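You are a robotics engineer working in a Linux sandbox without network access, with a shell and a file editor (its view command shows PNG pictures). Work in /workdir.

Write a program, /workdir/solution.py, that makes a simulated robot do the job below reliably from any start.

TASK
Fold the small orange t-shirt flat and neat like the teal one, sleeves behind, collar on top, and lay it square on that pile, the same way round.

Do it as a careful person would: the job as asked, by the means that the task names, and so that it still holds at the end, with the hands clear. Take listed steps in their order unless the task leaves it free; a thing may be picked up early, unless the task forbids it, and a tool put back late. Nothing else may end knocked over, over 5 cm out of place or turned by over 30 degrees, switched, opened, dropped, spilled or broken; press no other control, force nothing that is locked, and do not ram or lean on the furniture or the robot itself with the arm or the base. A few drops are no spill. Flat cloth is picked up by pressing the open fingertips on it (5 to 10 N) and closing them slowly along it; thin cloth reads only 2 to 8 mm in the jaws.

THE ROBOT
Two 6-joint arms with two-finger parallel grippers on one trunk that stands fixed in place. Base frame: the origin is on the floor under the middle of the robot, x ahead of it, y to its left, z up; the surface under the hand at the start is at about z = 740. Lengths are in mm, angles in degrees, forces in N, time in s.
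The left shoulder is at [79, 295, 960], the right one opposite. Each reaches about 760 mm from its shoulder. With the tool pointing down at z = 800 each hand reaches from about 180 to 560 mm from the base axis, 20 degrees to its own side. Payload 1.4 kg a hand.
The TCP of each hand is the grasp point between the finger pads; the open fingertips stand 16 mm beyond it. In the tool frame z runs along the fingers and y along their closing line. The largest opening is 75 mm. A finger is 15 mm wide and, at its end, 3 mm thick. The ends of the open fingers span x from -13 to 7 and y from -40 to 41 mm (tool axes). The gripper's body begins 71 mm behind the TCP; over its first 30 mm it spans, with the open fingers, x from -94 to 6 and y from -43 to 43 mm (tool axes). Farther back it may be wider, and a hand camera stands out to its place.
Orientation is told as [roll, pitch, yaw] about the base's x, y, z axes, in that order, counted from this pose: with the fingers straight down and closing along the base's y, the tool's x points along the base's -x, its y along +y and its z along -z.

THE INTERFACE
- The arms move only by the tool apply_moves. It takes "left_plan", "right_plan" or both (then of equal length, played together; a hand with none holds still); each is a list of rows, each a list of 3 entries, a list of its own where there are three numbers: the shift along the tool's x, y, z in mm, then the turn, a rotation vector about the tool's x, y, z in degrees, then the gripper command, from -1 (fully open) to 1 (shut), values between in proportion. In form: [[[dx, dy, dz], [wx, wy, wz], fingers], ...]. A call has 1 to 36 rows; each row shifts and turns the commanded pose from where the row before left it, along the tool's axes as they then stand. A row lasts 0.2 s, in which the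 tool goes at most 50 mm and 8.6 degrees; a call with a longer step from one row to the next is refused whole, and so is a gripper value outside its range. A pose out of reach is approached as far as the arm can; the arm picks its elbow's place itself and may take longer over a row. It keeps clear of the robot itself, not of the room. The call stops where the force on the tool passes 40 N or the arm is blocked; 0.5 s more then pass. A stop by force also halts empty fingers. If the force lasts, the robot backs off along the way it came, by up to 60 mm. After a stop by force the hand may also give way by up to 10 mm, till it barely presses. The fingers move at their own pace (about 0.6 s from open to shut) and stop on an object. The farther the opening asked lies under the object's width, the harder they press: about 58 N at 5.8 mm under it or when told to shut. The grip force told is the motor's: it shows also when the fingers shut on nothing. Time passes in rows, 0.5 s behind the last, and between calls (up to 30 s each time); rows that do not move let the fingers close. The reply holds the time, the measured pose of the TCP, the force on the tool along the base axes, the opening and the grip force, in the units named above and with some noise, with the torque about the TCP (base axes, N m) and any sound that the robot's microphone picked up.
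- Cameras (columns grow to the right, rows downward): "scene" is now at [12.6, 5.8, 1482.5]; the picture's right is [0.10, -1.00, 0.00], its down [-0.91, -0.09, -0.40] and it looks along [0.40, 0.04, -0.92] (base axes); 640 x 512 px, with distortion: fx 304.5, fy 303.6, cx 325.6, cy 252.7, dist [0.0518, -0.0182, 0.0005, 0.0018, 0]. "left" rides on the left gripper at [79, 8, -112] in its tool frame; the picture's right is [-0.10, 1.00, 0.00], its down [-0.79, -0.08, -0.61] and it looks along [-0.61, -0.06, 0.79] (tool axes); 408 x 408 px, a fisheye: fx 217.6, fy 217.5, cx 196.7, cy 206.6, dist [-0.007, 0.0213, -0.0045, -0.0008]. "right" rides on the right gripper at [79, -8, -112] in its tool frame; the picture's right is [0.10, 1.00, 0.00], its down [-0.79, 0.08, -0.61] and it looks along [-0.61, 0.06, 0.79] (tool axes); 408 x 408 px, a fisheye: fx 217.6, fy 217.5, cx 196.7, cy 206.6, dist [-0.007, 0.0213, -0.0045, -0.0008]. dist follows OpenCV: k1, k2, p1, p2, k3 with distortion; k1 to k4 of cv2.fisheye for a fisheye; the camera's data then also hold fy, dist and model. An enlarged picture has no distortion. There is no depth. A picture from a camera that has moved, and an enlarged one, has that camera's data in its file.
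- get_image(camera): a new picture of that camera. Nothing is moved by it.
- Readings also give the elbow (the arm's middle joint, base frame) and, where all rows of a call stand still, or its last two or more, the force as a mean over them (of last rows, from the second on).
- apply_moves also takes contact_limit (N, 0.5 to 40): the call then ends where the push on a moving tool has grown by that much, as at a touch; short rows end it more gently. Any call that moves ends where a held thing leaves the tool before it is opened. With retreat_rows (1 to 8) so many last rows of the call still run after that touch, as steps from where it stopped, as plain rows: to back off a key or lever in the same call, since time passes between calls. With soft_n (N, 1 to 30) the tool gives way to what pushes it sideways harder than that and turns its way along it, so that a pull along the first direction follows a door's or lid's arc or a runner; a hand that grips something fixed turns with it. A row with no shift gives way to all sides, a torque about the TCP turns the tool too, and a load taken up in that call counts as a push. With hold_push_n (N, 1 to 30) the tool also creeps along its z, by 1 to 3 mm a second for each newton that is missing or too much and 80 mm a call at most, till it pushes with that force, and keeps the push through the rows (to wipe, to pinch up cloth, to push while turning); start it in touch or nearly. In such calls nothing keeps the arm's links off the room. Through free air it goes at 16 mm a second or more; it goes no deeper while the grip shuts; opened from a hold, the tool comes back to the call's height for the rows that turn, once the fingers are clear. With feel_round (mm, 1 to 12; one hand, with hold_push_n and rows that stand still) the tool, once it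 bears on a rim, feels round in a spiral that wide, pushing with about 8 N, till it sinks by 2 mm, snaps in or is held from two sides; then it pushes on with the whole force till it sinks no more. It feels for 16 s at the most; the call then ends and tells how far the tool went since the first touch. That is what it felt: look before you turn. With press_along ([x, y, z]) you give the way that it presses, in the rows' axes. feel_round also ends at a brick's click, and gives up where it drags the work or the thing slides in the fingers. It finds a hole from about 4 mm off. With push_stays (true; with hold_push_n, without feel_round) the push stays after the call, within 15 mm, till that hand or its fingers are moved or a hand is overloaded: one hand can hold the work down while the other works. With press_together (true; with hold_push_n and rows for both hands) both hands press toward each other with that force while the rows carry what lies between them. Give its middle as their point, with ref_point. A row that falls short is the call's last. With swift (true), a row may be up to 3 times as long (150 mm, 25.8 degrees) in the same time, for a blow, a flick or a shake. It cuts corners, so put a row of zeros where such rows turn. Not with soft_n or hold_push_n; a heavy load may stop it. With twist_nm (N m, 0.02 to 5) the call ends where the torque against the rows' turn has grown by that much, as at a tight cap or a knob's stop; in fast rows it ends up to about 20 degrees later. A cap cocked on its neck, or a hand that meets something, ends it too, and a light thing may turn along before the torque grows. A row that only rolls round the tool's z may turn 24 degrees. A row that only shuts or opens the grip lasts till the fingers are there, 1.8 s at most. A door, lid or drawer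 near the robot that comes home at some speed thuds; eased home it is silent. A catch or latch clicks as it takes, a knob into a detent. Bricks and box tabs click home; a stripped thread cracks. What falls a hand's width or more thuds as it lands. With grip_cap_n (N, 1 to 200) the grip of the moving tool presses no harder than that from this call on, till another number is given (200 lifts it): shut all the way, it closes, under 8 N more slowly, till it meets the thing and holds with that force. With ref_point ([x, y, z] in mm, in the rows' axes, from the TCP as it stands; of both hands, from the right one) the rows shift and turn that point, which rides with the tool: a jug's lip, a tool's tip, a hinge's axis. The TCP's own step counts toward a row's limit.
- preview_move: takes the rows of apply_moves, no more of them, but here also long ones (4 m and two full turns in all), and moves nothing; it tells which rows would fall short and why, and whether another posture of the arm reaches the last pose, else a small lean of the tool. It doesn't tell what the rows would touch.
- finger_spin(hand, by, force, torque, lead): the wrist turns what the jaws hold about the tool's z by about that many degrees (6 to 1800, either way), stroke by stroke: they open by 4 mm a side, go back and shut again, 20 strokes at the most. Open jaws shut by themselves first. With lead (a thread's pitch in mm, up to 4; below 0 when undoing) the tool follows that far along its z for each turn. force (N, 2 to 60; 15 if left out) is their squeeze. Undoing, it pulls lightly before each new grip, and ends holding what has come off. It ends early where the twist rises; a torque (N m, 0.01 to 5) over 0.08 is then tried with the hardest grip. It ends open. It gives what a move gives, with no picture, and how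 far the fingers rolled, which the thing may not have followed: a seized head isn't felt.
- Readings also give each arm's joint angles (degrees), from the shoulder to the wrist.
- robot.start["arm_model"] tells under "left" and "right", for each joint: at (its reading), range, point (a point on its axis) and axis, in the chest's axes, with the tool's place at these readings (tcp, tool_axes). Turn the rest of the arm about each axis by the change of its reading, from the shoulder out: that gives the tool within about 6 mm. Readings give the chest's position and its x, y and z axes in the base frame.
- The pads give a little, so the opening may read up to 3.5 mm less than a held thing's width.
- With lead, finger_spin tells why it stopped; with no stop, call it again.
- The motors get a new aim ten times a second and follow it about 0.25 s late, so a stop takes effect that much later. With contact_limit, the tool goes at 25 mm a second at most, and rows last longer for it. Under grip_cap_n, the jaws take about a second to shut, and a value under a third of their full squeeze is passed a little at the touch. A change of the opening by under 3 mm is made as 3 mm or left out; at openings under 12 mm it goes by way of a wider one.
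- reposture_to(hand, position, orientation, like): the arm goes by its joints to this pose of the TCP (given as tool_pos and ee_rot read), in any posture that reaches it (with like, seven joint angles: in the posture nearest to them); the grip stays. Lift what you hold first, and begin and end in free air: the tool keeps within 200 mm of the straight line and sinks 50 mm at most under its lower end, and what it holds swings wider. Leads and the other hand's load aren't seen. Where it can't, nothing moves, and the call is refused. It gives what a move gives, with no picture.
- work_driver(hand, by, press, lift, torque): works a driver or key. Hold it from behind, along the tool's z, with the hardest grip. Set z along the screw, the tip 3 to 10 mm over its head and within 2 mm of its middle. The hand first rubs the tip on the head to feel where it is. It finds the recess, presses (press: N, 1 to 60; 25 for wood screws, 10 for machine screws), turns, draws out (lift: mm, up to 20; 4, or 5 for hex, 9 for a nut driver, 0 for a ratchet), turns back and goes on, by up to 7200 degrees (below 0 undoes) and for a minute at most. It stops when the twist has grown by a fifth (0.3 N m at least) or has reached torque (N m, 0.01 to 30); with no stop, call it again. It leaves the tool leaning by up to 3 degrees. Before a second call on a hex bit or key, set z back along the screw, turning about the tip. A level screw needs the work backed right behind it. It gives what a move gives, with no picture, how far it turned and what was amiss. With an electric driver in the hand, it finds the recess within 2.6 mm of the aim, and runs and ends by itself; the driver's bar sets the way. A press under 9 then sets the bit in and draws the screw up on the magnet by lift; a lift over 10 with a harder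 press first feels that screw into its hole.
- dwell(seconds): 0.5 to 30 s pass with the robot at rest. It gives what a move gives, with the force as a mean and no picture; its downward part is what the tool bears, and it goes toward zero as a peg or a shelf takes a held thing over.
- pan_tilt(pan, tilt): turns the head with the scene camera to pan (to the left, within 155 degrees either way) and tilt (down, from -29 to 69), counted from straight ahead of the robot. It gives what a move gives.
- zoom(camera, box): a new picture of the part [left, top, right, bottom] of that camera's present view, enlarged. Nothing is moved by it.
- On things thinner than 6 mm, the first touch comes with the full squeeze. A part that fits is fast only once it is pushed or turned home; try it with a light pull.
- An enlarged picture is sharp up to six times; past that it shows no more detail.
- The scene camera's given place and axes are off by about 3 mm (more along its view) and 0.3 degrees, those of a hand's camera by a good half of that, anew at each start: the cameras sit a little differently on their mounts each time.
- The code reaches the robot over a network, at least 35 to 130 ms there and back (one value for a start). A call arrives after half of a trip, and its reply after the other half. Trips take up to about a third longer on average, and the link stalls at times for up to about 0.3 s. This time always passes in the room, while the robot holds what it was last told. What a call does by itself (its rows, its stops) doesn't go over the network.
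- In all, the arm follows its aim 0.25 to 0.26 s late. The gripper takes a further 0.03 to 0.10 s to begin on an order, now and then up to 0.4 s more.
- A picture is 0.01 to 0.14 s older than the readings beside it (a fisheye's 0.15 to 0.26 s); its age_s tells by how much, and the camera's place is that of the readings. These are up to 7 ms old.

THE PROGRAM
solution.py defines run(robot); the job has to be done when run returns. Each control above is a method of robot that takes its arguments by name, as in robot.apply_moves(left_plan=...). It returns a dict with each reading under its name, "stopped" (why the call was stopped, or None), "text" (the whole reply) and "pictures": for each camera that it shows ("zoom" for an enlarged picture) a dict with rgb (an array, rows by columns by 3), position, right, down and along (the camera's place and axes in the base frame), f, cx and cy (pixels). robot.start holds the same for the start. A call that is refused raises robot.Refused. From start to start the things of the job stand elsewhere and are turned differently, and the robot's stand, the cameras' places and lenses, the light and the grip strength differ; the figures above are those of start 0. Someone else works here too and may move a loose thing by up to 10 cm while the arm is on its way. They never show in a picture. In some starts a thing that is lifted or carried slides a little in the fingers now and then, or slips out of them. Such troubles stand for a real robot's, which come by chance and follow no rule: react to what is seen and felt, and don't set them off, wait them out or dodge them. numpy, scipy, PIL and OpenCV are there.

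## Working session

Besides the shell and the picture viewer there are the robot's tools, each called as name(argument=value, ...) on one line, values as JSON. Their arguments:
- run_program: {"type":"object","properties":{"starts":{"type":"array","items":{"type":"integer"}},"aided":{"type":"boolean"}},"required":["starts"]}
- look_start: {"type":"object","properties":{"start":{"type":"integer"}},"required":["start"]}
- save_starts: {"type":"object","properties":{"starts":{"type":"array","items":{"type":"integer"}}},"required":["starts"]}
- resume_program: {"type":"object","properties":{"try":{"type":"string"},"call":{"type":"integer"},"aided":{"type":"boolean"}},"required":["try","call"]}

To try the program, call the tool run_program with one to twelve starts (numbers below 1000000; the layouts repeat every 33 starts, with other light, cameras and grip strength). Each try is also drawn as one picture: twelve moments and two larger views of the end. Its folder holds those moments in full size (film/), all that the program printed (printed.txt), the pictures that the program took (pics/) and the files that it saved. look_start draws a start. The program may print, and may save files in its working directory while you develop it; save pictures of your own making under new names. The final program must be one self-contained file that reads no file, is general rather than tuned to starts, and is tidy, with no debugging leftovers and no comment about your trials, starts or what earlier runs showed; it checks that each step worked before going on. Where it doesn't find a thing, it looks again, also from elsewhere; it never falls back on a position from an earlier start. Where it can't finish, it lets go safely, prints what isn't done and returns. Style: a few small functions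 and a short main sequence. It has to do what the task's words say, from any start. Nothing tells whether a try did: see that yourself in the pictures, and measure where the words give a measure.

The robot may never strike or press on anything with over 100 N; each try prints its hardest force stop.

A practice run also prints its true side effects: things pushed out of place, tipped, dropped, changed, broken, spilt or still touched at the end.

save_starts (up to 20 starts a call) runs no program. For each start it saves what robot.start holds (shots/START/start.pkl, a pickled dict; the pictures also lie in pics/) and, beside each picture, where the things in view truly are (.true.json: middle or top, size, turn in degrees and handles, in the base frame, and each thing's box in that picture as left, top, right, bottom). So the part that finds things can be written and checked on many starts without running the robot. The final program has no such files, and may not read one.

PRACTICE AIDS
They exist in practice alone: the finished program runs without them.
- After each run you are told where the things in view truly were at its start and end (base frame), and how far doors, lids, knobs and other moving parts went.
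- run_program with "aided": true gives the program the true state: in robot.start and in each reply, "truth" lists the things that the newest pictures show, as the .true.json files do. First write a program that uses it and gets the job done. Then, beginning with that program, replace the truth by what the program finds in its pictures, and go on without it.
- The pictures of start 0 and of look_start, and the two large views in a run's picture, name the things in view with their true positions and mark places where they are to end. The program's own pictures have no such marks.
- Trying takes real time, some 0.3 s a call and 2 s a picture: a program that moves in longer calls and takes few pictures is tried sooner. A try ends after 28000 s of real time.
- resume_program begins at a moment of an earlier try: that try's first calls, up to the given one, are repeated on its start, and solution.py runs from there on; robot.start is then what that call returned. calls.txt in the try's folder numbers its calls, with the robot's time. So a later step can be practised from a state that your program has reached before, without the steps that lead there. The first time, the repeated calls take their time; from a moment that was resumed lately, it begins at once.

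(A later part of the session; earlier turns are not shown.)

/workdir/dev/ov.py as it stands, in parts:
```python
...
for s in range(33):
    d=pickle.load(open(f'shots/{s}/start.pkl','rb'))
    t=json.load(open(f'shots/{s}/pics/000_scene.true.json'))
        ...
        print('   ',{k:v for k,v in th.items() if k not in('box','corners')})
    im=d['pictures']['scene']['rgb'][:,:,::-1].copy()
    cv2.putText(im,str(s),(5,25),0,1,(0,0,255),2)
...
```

View /workdir/dev/ov0.png

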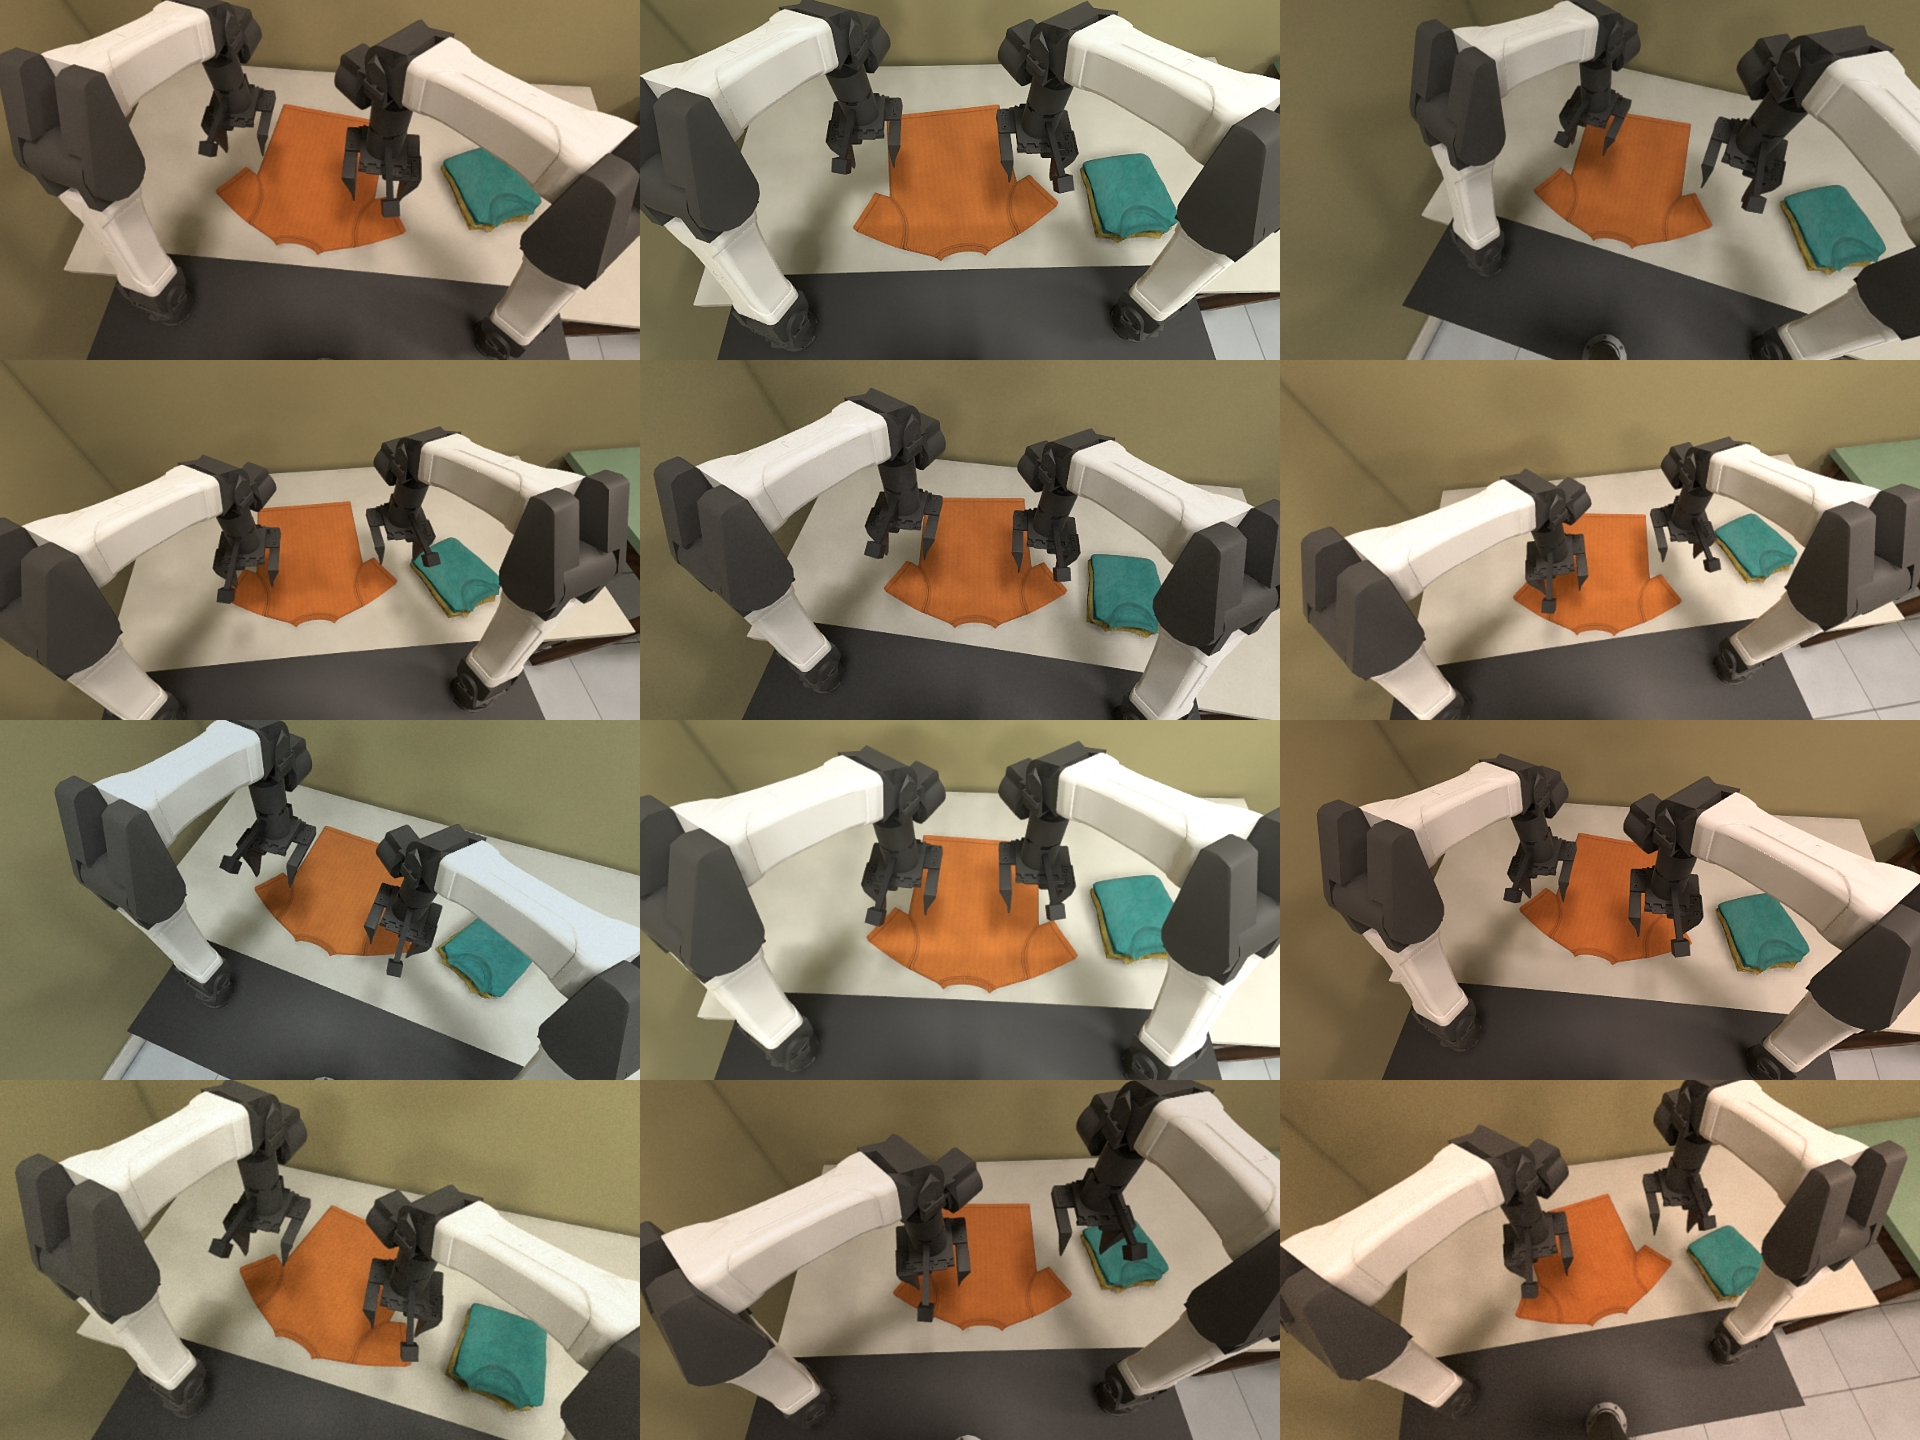

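View /workdir/dev/ov1.png

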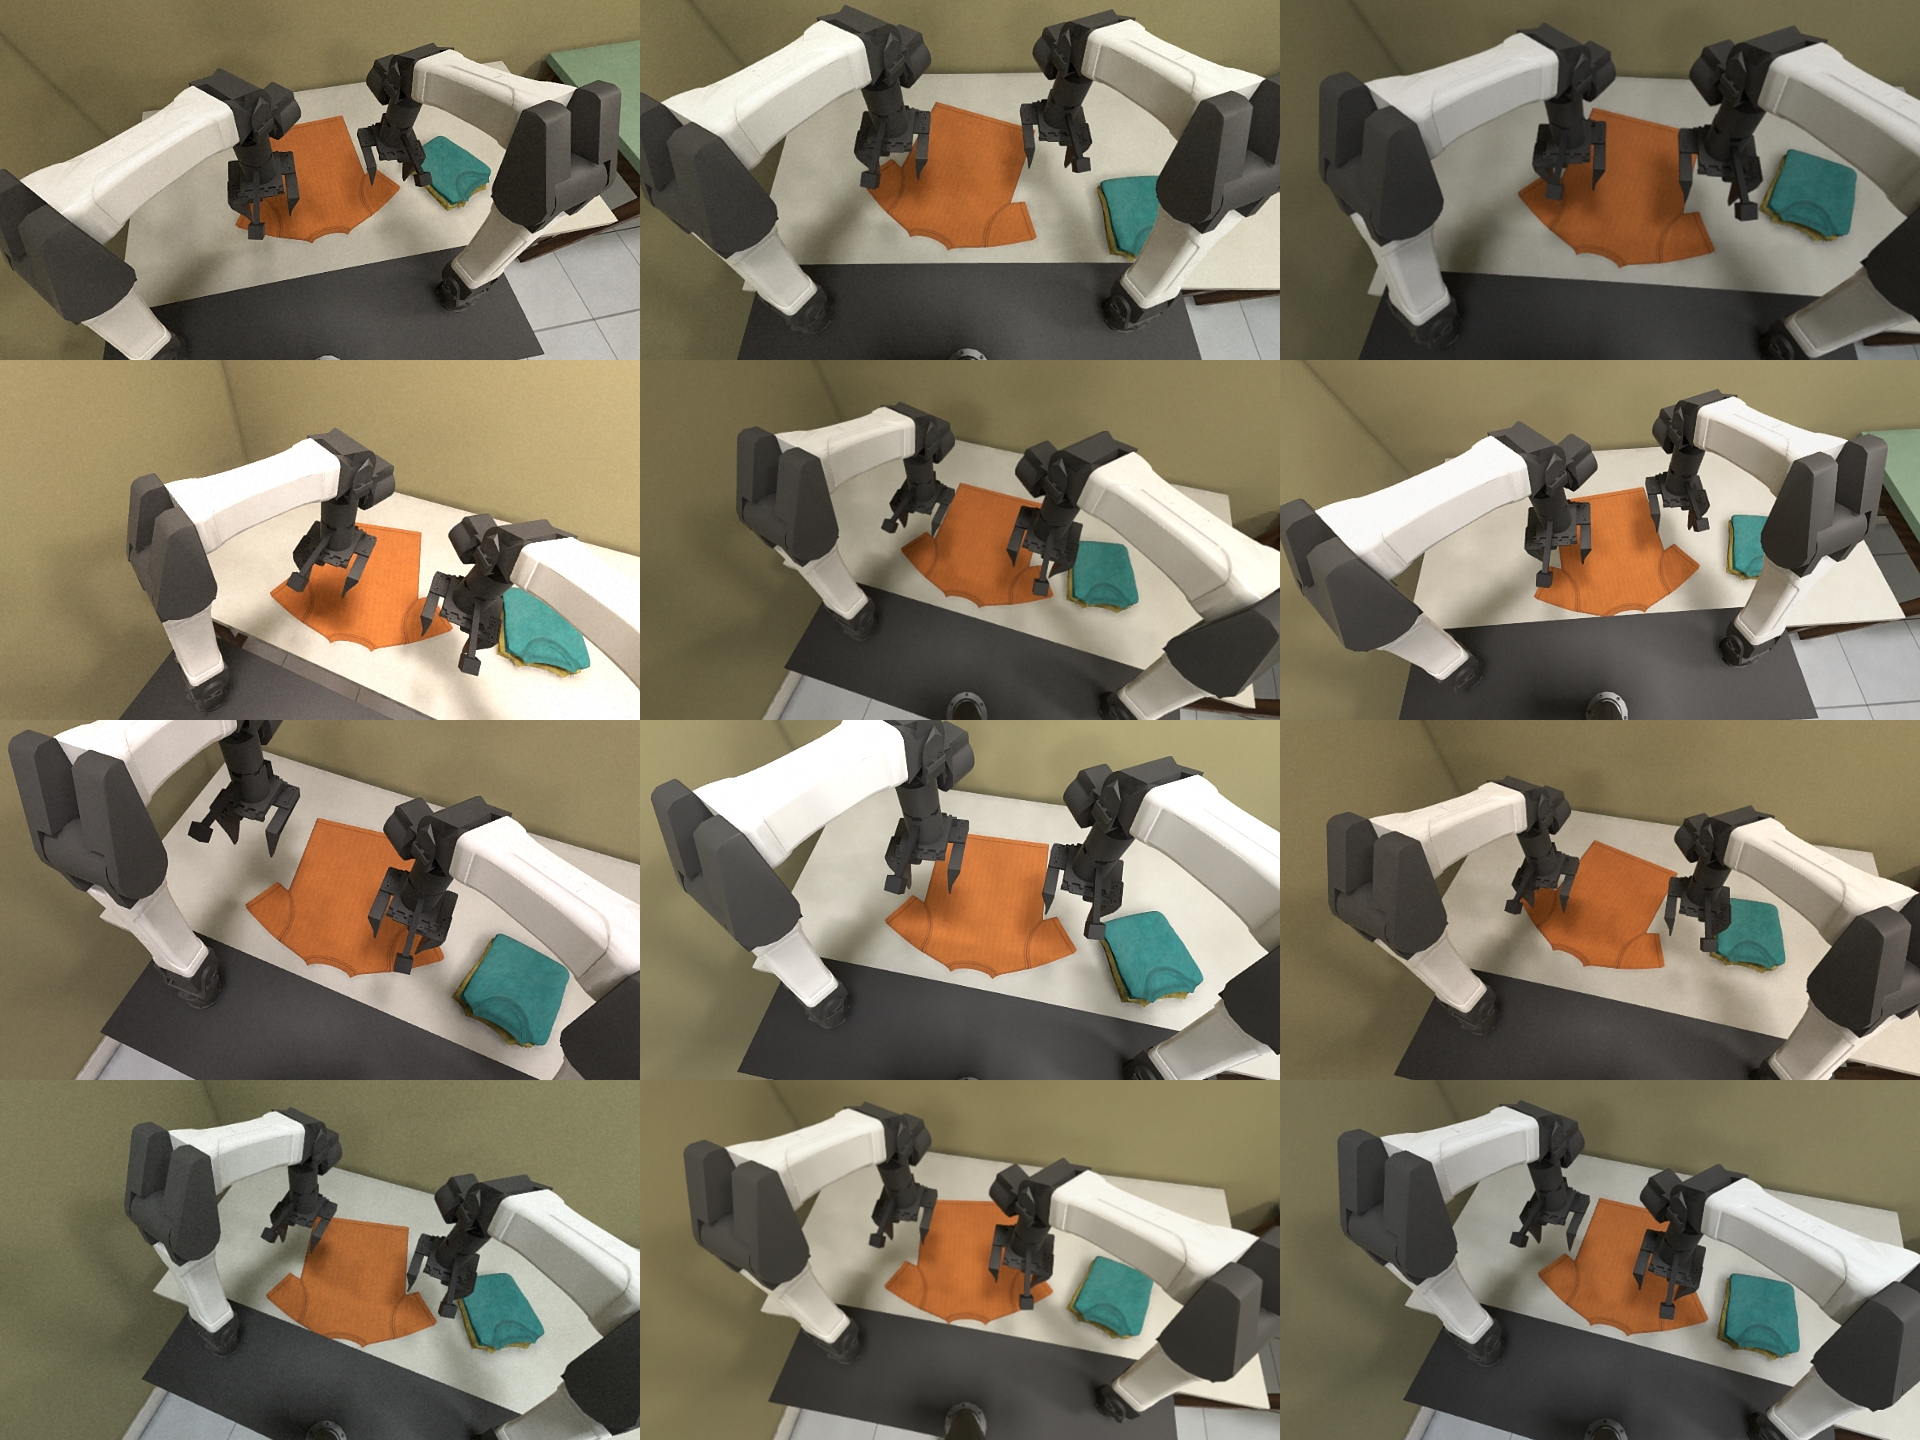

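View /workdir/dev/ov2.png

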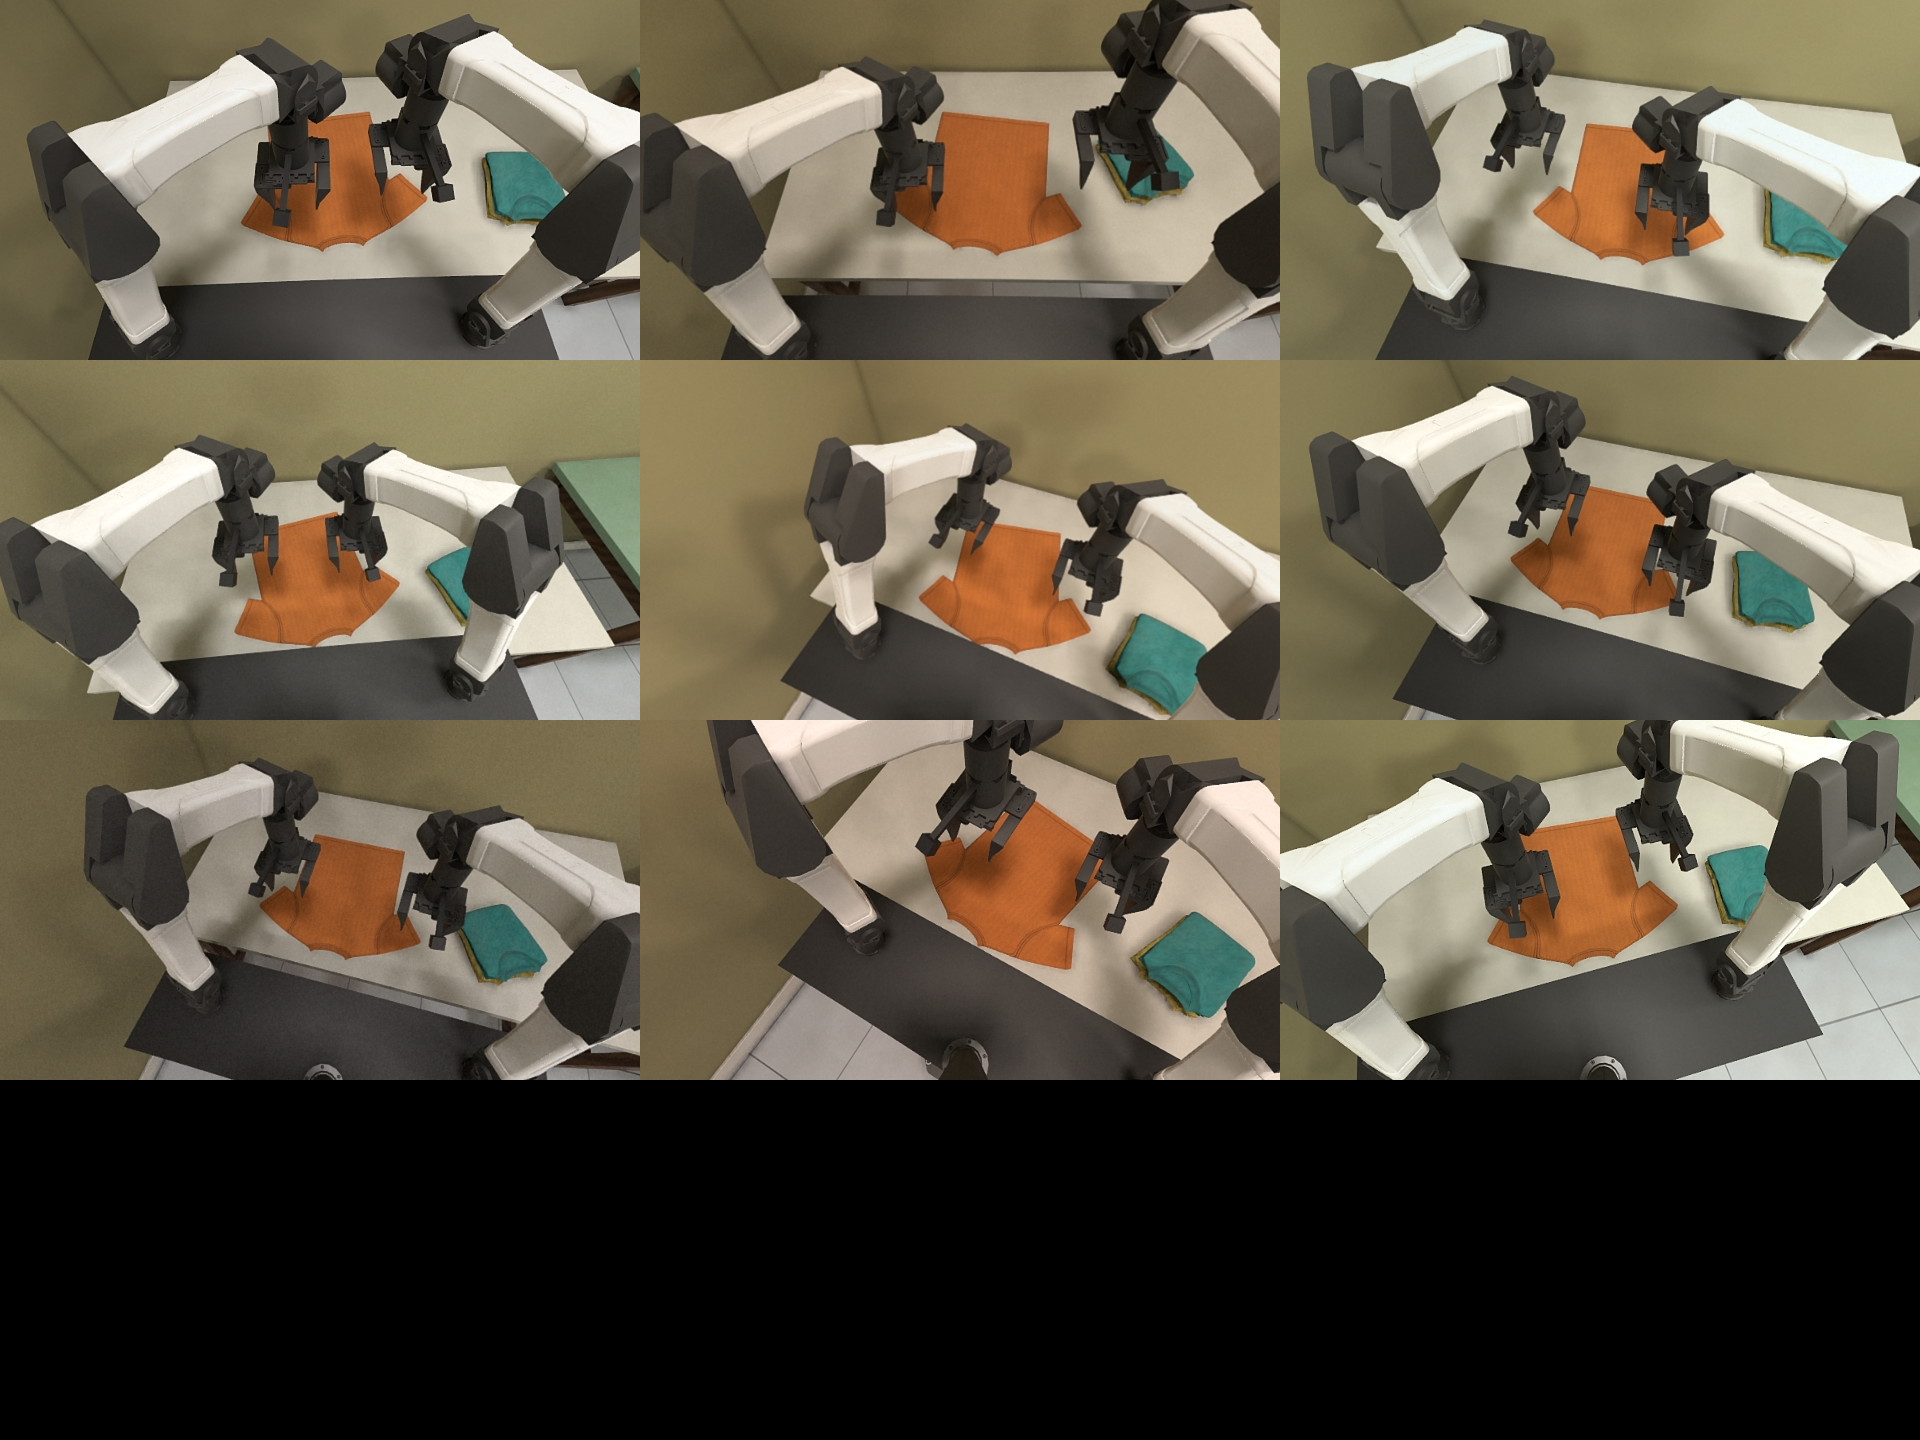

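```bash
cd /workdir; cat > dev/lib0.py <<'E'
import time
import numpy as np
import cv2
from scipy.spatial.transform import Rotation as Rot

TABLE = 740.0
DOWN = np.diag([-1.0, 1.0, -1.0])
HANDS = ("left", "right")

def project(pic, pts):
    d = np.asarray(pts, float) - pic["position"]
    z = d @ pic["along"]
    x, y = d @ pic["right"] / z, d @ pic["down"] / z
    k = pic.get("dist")
    if pic.get("model") == "fisheye":
        r = np.hypot(x, y) + 1e-9
        t = np.arctan(r)
        s = t * (1 + k[0]*t**2 + k[1]*t**4 + k[2]*t**6 + k[3]*t**8) / r
        x, y = x * s, y * s
    elif k is not None:
        r2 = x*x + y*y
        s = 1 + k[0]*r2 + k[1]*r2**2 + k[4]*r2**3
        x, y = (x*s + 2*k[2]*x*y + k[3]*(r2 + 2*x*x), y*s + k[2]*(r2 + 2*y*y) + 2*k[3]*x*y)
    return np.stack([pic["f"]*x + pic["cx"], pic.get("fy", pic["f"])*y + pic["cy"]], -1)

def topview(pic, z=742, x0=50, x1=950, y0=-800, y1=700, res=1.0):
    xs = np.arange(x1, x0, -res); ys = np.arange(y1, y0, -res)
    X, Y = np.meshgrid(xs, ys, indexing="ij")
    uv = project(pic, np.stack([X, Y, np.full_like(X, z)], -1)).astype(np.float32)
    return cv2.remap(pic["rgb"], uv[..., 0], uv[..., 1], cv2.INTER_CUBIC)

def rot_of(rpy):
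    return Rot.from_euler("xyz", rpy, degrees=True).as_matrix() @ DOWN
def rpy_of(R):
    return Rot.from_matrix(R @ DOWN).as_euler("xyz", degrees=True)
E
cat > dev/tv.py <<'E'
import sys; sys.path.insert(0,'dev')
from lib0 import *
import pickle
ims=[]
for s in [0,5,15,17,25,31]:
    d=pickle.load(open(f'shots/{s}/start.pkl','rb'))
    im=topview(d['pictures']['scene'],x0=-100,x1=1100,y0=-1100,y1=900,res=2.5)[:,:,::-1].copy()
    for x in range(0,1100,200): cv2.line(im,(0,int((1100-x)/2.5)),(800,int((1100-x)/2.5)),(255,0,0) if x else (0,0,255),1)
    for y in range(-1000,900,200): cv2.line(im,(int((900-y)/2.5),0),(int((900-y)/2.5),480),(255,0,0) if y else (0,0,255),1)
    cv2.putText(im,str(s),(5,25),0,1,(0,0,255),2)
    ims.append(im)
cv2.imwrite('dev/tv.png',np.vstack([np.hstack(ims[i*2:i*2+2]) for i in range(3)]))
for s in range(33):
    d=pickle.load(open(f'shots/{s}/start.pkl','rb'))
    if s%4==0: print(s,d['pictures']['scene']['position'],d['pictures']['scene']['f'],d['chest position'],d['arm_model']['left']['point'][0],d['arm_model']['right']['point'][0])
E
python3 dev/tv.py
```

```text
0 [  12.6    5.8 1482.5] 304.5 [-0.1, -0.1, 960.0] [60.0, 300.0, -40.9] [60.0, -300.0, -40.9]
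4 [  16.6    9.  1486.2] 284.9 [0.2, 0.0, 960.1] [60.0, 300.0, -40.9] [60.0, -300.0, -40.9]
8 [  15.8    5.8 1485.2] 283.2 [0.1, -0.0, 960.0] [60.0, 300.0, -40.9] [60.0, -300.0, -40.9]
12 [  14.3  -11.8 1484.6] 271.2 [0.0, -0.1, 960.0] [60.0, 300.0, -40.9] [60.0, -300.0, -40.9]
16 [  10.6   17.5 1482.8] 249.4 [-0.0, 0.0, 960.0] [60.0, 300.0, -40.9] [60.0, -300.0, -40.9]
20 [  15.4   13.5 1485.9] 269.3 [-0.0, -0.1, 960.1] [60.0, 300.0, -40.9] [60.0, -300.0, -40.9]
24 [  16.1   -1.8 1485.2] 302.8 [0.0, 0.0, 960.1] [60.0, 300.0, -40.9] [60.0, -300.0, -40.9]
28 [  13.8   24.8 1487.7] 257.2 [0.0, -0.1, 960.0] [60.0, 300.0, -40.9] [60.0, -300.0, -40.9]
32 [   7.6  -15.2 1480. ] 295.9 [0.0, -0.0, 959.9] [60.0, 300.0, -40.9] [60.0, -300.0, -40.9]
```

View /workdir/dev/tv.png

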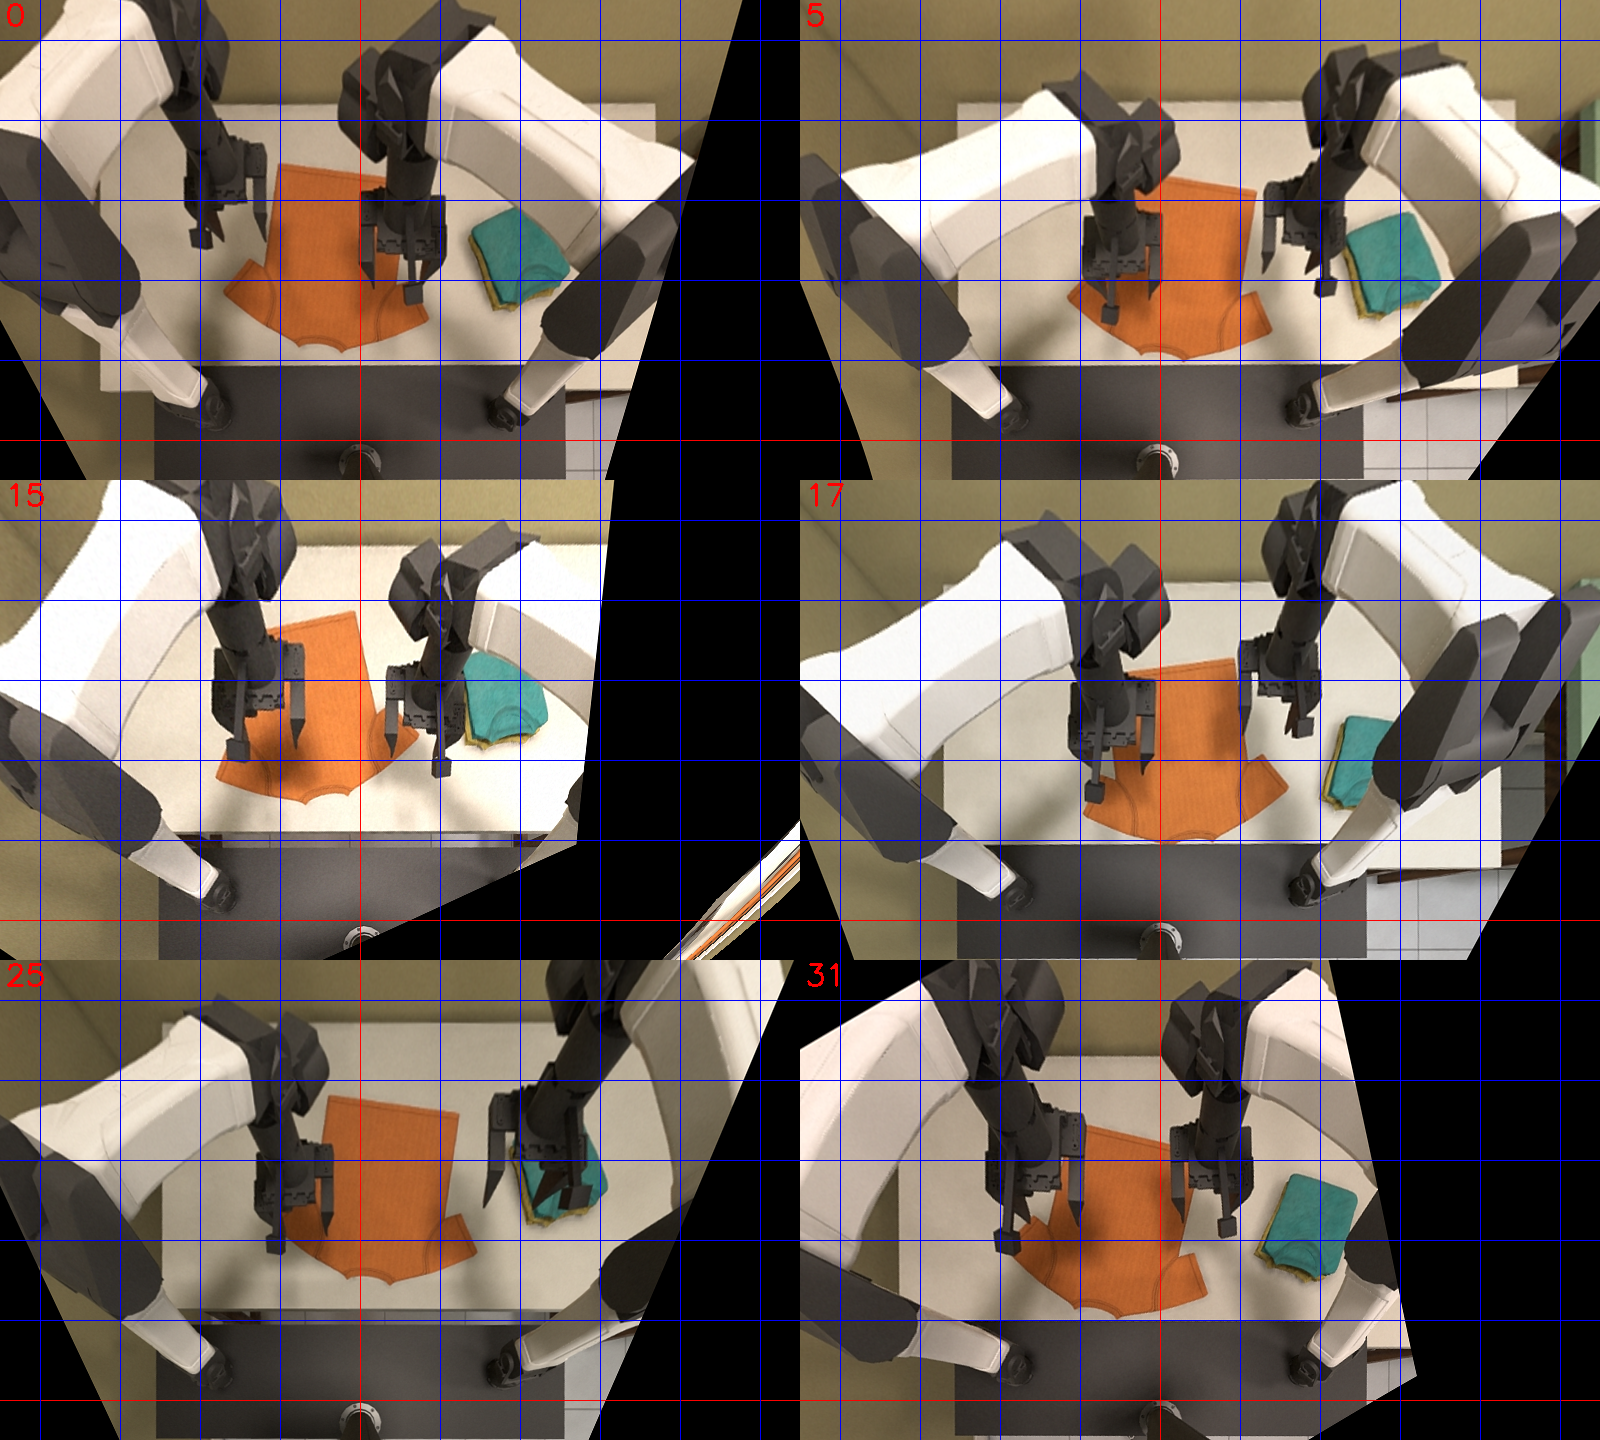

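```bash
cd /workdir; cat > dev/e1.py <<'E'

def pose(rep, h):
    return np.array(rep[h + "_tool_pos"], float), rot_of(rep[h + "_ee_rot"])

def rows_between(p0, R0, p1, R1, g, n):
    rv = Rot.from_matrix(R0.T @ R1).as_rotvec()
    out = []
    for i in range(n):
        R = R0 @ Rot.from_rotvec(rv * i / n).as_matrix()
        out.append([(R.T @ (p1 - p0) / n).tolist(), np.degrees(rv / n).tolist(), g])
    return out

def show(tag, r):
    print(tag, "t=%.1f" % r["t"], r["stopped"], "wall %.1f" % (time.time() - T0))
    for h in HANDS:
        print("    ", h, r[h+"_tool_pos"], r[h+"_ee_rot"], "F", r[h+"_wrist_force"], "w", r[h+"_grip_width"], r[h+"_gripper_force"])

def run(robot):
    global T0
    T0 = time.time()
    import os
    print(os.getcwd(), os.listdir("."))
    r = robot.start
    def go(r, tg, g=-1, step=40, **kw):
        n = 1
        for h, (p, R) in tg.items():
            p0, R0 = pose(r, h)
            n = max(n, int(np.ceil(np.linalg.norm(p - p0) / step)), int(np.ceil(np.degrees(Rot.from_matrix(R0.T @ R).magnitude()) / 8)))
        return robot.apply_moves(**{h + "_plan": rows_between(*pose(r, h), np.array(p, float), R, g, n) for h, (p, R) in tg.items()}, **kw)
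    r = go(r, {"left": (np.array([300, 430, 1000.]), rot_of([0, 0, 20])), "right": (np.array([130, -600, 1000.]), rot_of([0, 0, -70]))})
    show("park", r); print(r["text"]); print(list(r["pictures"]))
    r = robot.pan_tilt(pan=-10, tilt=62)
    print(r["text"], list(r["pictures"]))
    pic = robot.get_image(camera="scene")
    print(pic["text"], pic.keys())
    pic = pic["pictures"]["scene"]
    for c, s in (([460, 70, 742], 120), ([449, -390, 780], 60)):
        u, v = project(pic, c)
        z = robot.zoom(camera="scene", box=[int(u - s), int(v - s), int(u + s), int(v + s)])
        zp = z["pictures"]["zoom"]
        print({a: (b if a != "rgb" else b.shape) for a, b in zp.items()})
    show("zoomed", r)
    for i in range(3):
        r = robot.apply_moves(left_plan=[[[0, 0, 0], [0, 0, 0], -1]])
        show("still", r)
    for i in range(3):
        r = robot.apply_moves(left_plan=[[[0, 0, 10], [0, 0, 0], -1]])
        show("down10", r)
    for i in range(3):
        r = robot.apply_moves(left_plan=[[[0, 0, -10], [0, 0, 0], -1]])
        show("up10", r)
    R = rot_of([0, 0, 20])
    r = go(r, {"left": (np.array([375, 290, 800.]), R)}, g=0)
    show("above", r)
    r = go(r, {"left": (np.array([375, 290, 745.]), R)}, g=0, step=5, contact_limit=5)
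    show("touch", r); print(r["text"])
    r = robot.apply_moves(left_plan=[[[0, 0, 0], [0, 0, 0], 0]] * 4, hold_push_n=7)
    show("press", r); print(r["text"])
    robot.get_image(camera="left")
    r = robot.apply_moves(left_plan=[[[0, 0, 0], [0, 0, 0], float(g)] for g in np.linspace(0.15, 1, 7)], hold_push_n=7)
    show("shut", r); print(r["text"])
    robot.get_image(camera="left")
    p, _ = pose(r, "left")
    r = go(r, {"left": (p + [0, -30, 80], R)}, g=1, step=20)
    show("lift", r)
    robot.get_image(camera="scene"); robot.get_image(camera="left")
    r = go(r, {"left": (p + [-20, -150, 110], R)}, g=1, step=20)
    show("over", r)
    robot.get_image(camera="scene")
    r = go(r, {"left": (p + [-40, -260, 15], R)}, g=1, step=20)
    show("down", r)
    robot.get_image(camera="scene")
    r = robot.apply_moves(left_plan=[[[0, 0, 0], [0, 0, 0], 0]] * 3 + [[[0, 0, -30], [0, 0, 0], 0]] * 4)
    r = go(r, {"left": (np.array([300, 430, 1000.]), rot_of([0, 0, 20]))})
    show("park", r)
    u, v = project(pic, [460, 70, 742]); s = 120
    z = robot.zoom(camera="scene", box=[int(u - s), int(v - s), int(u + s), int(v + s)])
    print(robot.preview_move(left_plan=[[[-500, 0, 200], [0, 0, 0], 0]])["text"])
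E
cat dev/lib0.py dev/e1.py > solution.py
```

```text
(no output)
```

run_program(starts=[0], aided=true)

```text
start 0: the program ran to its end; ended at 38 s after 31 calls; force stops 0; side effects: none; picture: runs/004_start0/film.png
truly, at the start (base frame, mm): small orange t-shirt middle [445.0, 68.0, 742.0], its own corners (two of the hem, then the upper outer ends) [[697.0, 201.0, 742.0], [652.0, -129.0, 742.0], [297.0, -167.0, 743.0], [366.0, 333.0, 743.0]], the middle of its top edge [244.0, 95.0, 742.0], 100% lying open; folded teal t-shirt middle [449.0, -390.0, 771.0], turned 114.0 degrees; folded yellow t-shirt middle [436.0, -386.0, 750.0], turned 112.0 degrees
truly, at the end (base frame, mm): small orange t-shirt middle [428.0, 35.0, 746.0], its own corners (two of the hem, then the upper outer ends) [[610.0, 176.0, 742.0], [646.0, -111.0, 742.0], [293.0, -155.0, 741.0], [341.0, 60.0, 749.0]], the middle of its top edge [238.0, 103.0, 742.0], 72% lying open; folded teal t-shirt middle [449.0, -390.0, 771.0], turned 114.0 degrees; folded yellow t-shirt middle [436.0, -386.0, 750.0], turned 112.0 degrees
-599.4, 1001.5]
right_ee_rot: [-0.3, -0.2, -69.7]
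right_wrist_force: [-0.1, 0.3, -0.2]
right_mean force: [0.07, -0.11, 0.22]
right_torque: [0.01, -0.02, 0.01]
right_grip_width: 75.0
right_gripper_force: 0.1
right_joint angles: [-75.7, 17.6, 0.0, 79.2, 82.9, 90.3, -5.9]
right_elbow: [85.0, -396.9, 1212.0]
left joints allow a turn about the tool's z of: [140.0, -100.0]
chest position: [-0.2, -0.1, 960.0]
chest axes: [[1.0, 0.0, 0.0001], [0.0, 1.0, 0.0], [-0.0001, 0.0, 1.0]]
head pan, tilt: [-10.0, 62.0]
shut t=26.4 None wall 65.3
     left [375.9, 288.3, 757.1] [-0.3, 0.3, 20.3] F [-0.5, 0.2, 8.4] w 3.8 16.5
     right [130.9, -599.4, 1001.5] [-0.3, -0.2, -69.7] F [-0.8, -0.5, 0.1] w 75.0 0.1
t: 26.4
left_tool_pos: [375.9, 288.3, 757.1]
left_ee_rot: [-0.3, 0.3, 20.3]
left_wrist_force: [-0.5, 0.2, 8.4]
left_mean force: [-0.72, 0.54, 8.23]
left_torque: [-0.01, 0.0, 0.0]
left_grip_width: 3.8
left_gripper_force: 16.5
left_joint angles: [-0.8, 36.4, 0.0, 111.4, 32.4, 89.6, 19.5]
left_elbow: [236.9, 302.0, 1171.8]
right_tool_pos: [130.9, -599.4, 1001.5]
right_ee_rot: [-0.3, -0.2, -69.7]
right_wrist_force: [-0.8, -0.5, 0.1]
right_mean force: [0.09, 0.02, -0.02]
right_torque: [0.0, 0.01, 0.02]
right_grip_width: 75.0
right_gripper_force: 0.1
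right_joint angles: [-75.7, 17.6, 0.0, 79.2, 82.9, 90.3, -5.9]
right_elbow: [85.0, -396.9, 1212.0]
left joints allow a turn about the tool's z of: [140.0, -100.0]
chest position: [-0.2, -0.2, 960.0]
chest axes: [[1.0, 0.0, 0.0001], [0.0, 1.0, 0.0001], [-0.0001, -0.0001, 1.0]]
head pan, tilt: [-10.0, 62.0]
lift t=28.0 None wall 76.2
     left [371.4, 259.4, 818.3] [0.1, 0.9, 19.7] F [1.3, 0.3, -1.5] w 3.5 16.0
     right [130.8, -599.4, 1001.5] [-0.3, -0.2, -69.7] F [0.9, -0.4, 0.2] w 75.0 0.0
over t=30.2 None wall 89.8
     left [358.3, 137.3, 869.4] [0.3, -0.4, 20.3] F [2.9, -0.5, 0.3] w 3.8 16.4
     right [130.8, -599.5, 1001.4] [-0.3, -0.2, -69.7] F [-0.5, 0.5, 0.6] w 75.0 0.0
down t=32.5 None wall 104.0
     left [335.8, 31.1, 776.3] [0.2, -0.2, 19.9] F [-2.0, 2.1, 1.1] w 3.8 16.2
     right [130.9, -599.4, 1001.5] [-0.3, -0.2, -69.7] F [0.1, -0.1, -0.6] w 75.0 0.0
park t=37.5 None wall 117.4
     left [298.5, 429.1, 1001.9] [-0.2, -0.5, 20.2] F [-2.2, -1.6, -1.7] w 74.8 0.0
     right [130.8, -599.4, 1001.4] [-0.3, -0.2, -69.7] F [0.1, 0.4, 0.2] w 75.0 0.0
left hand would fall short: row 1 (row 1: joint 4 at its end (1 is at the shoulder); short by 368.0 mm and 0.0 degrees; no clear posture reaches the last pose from here)
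```

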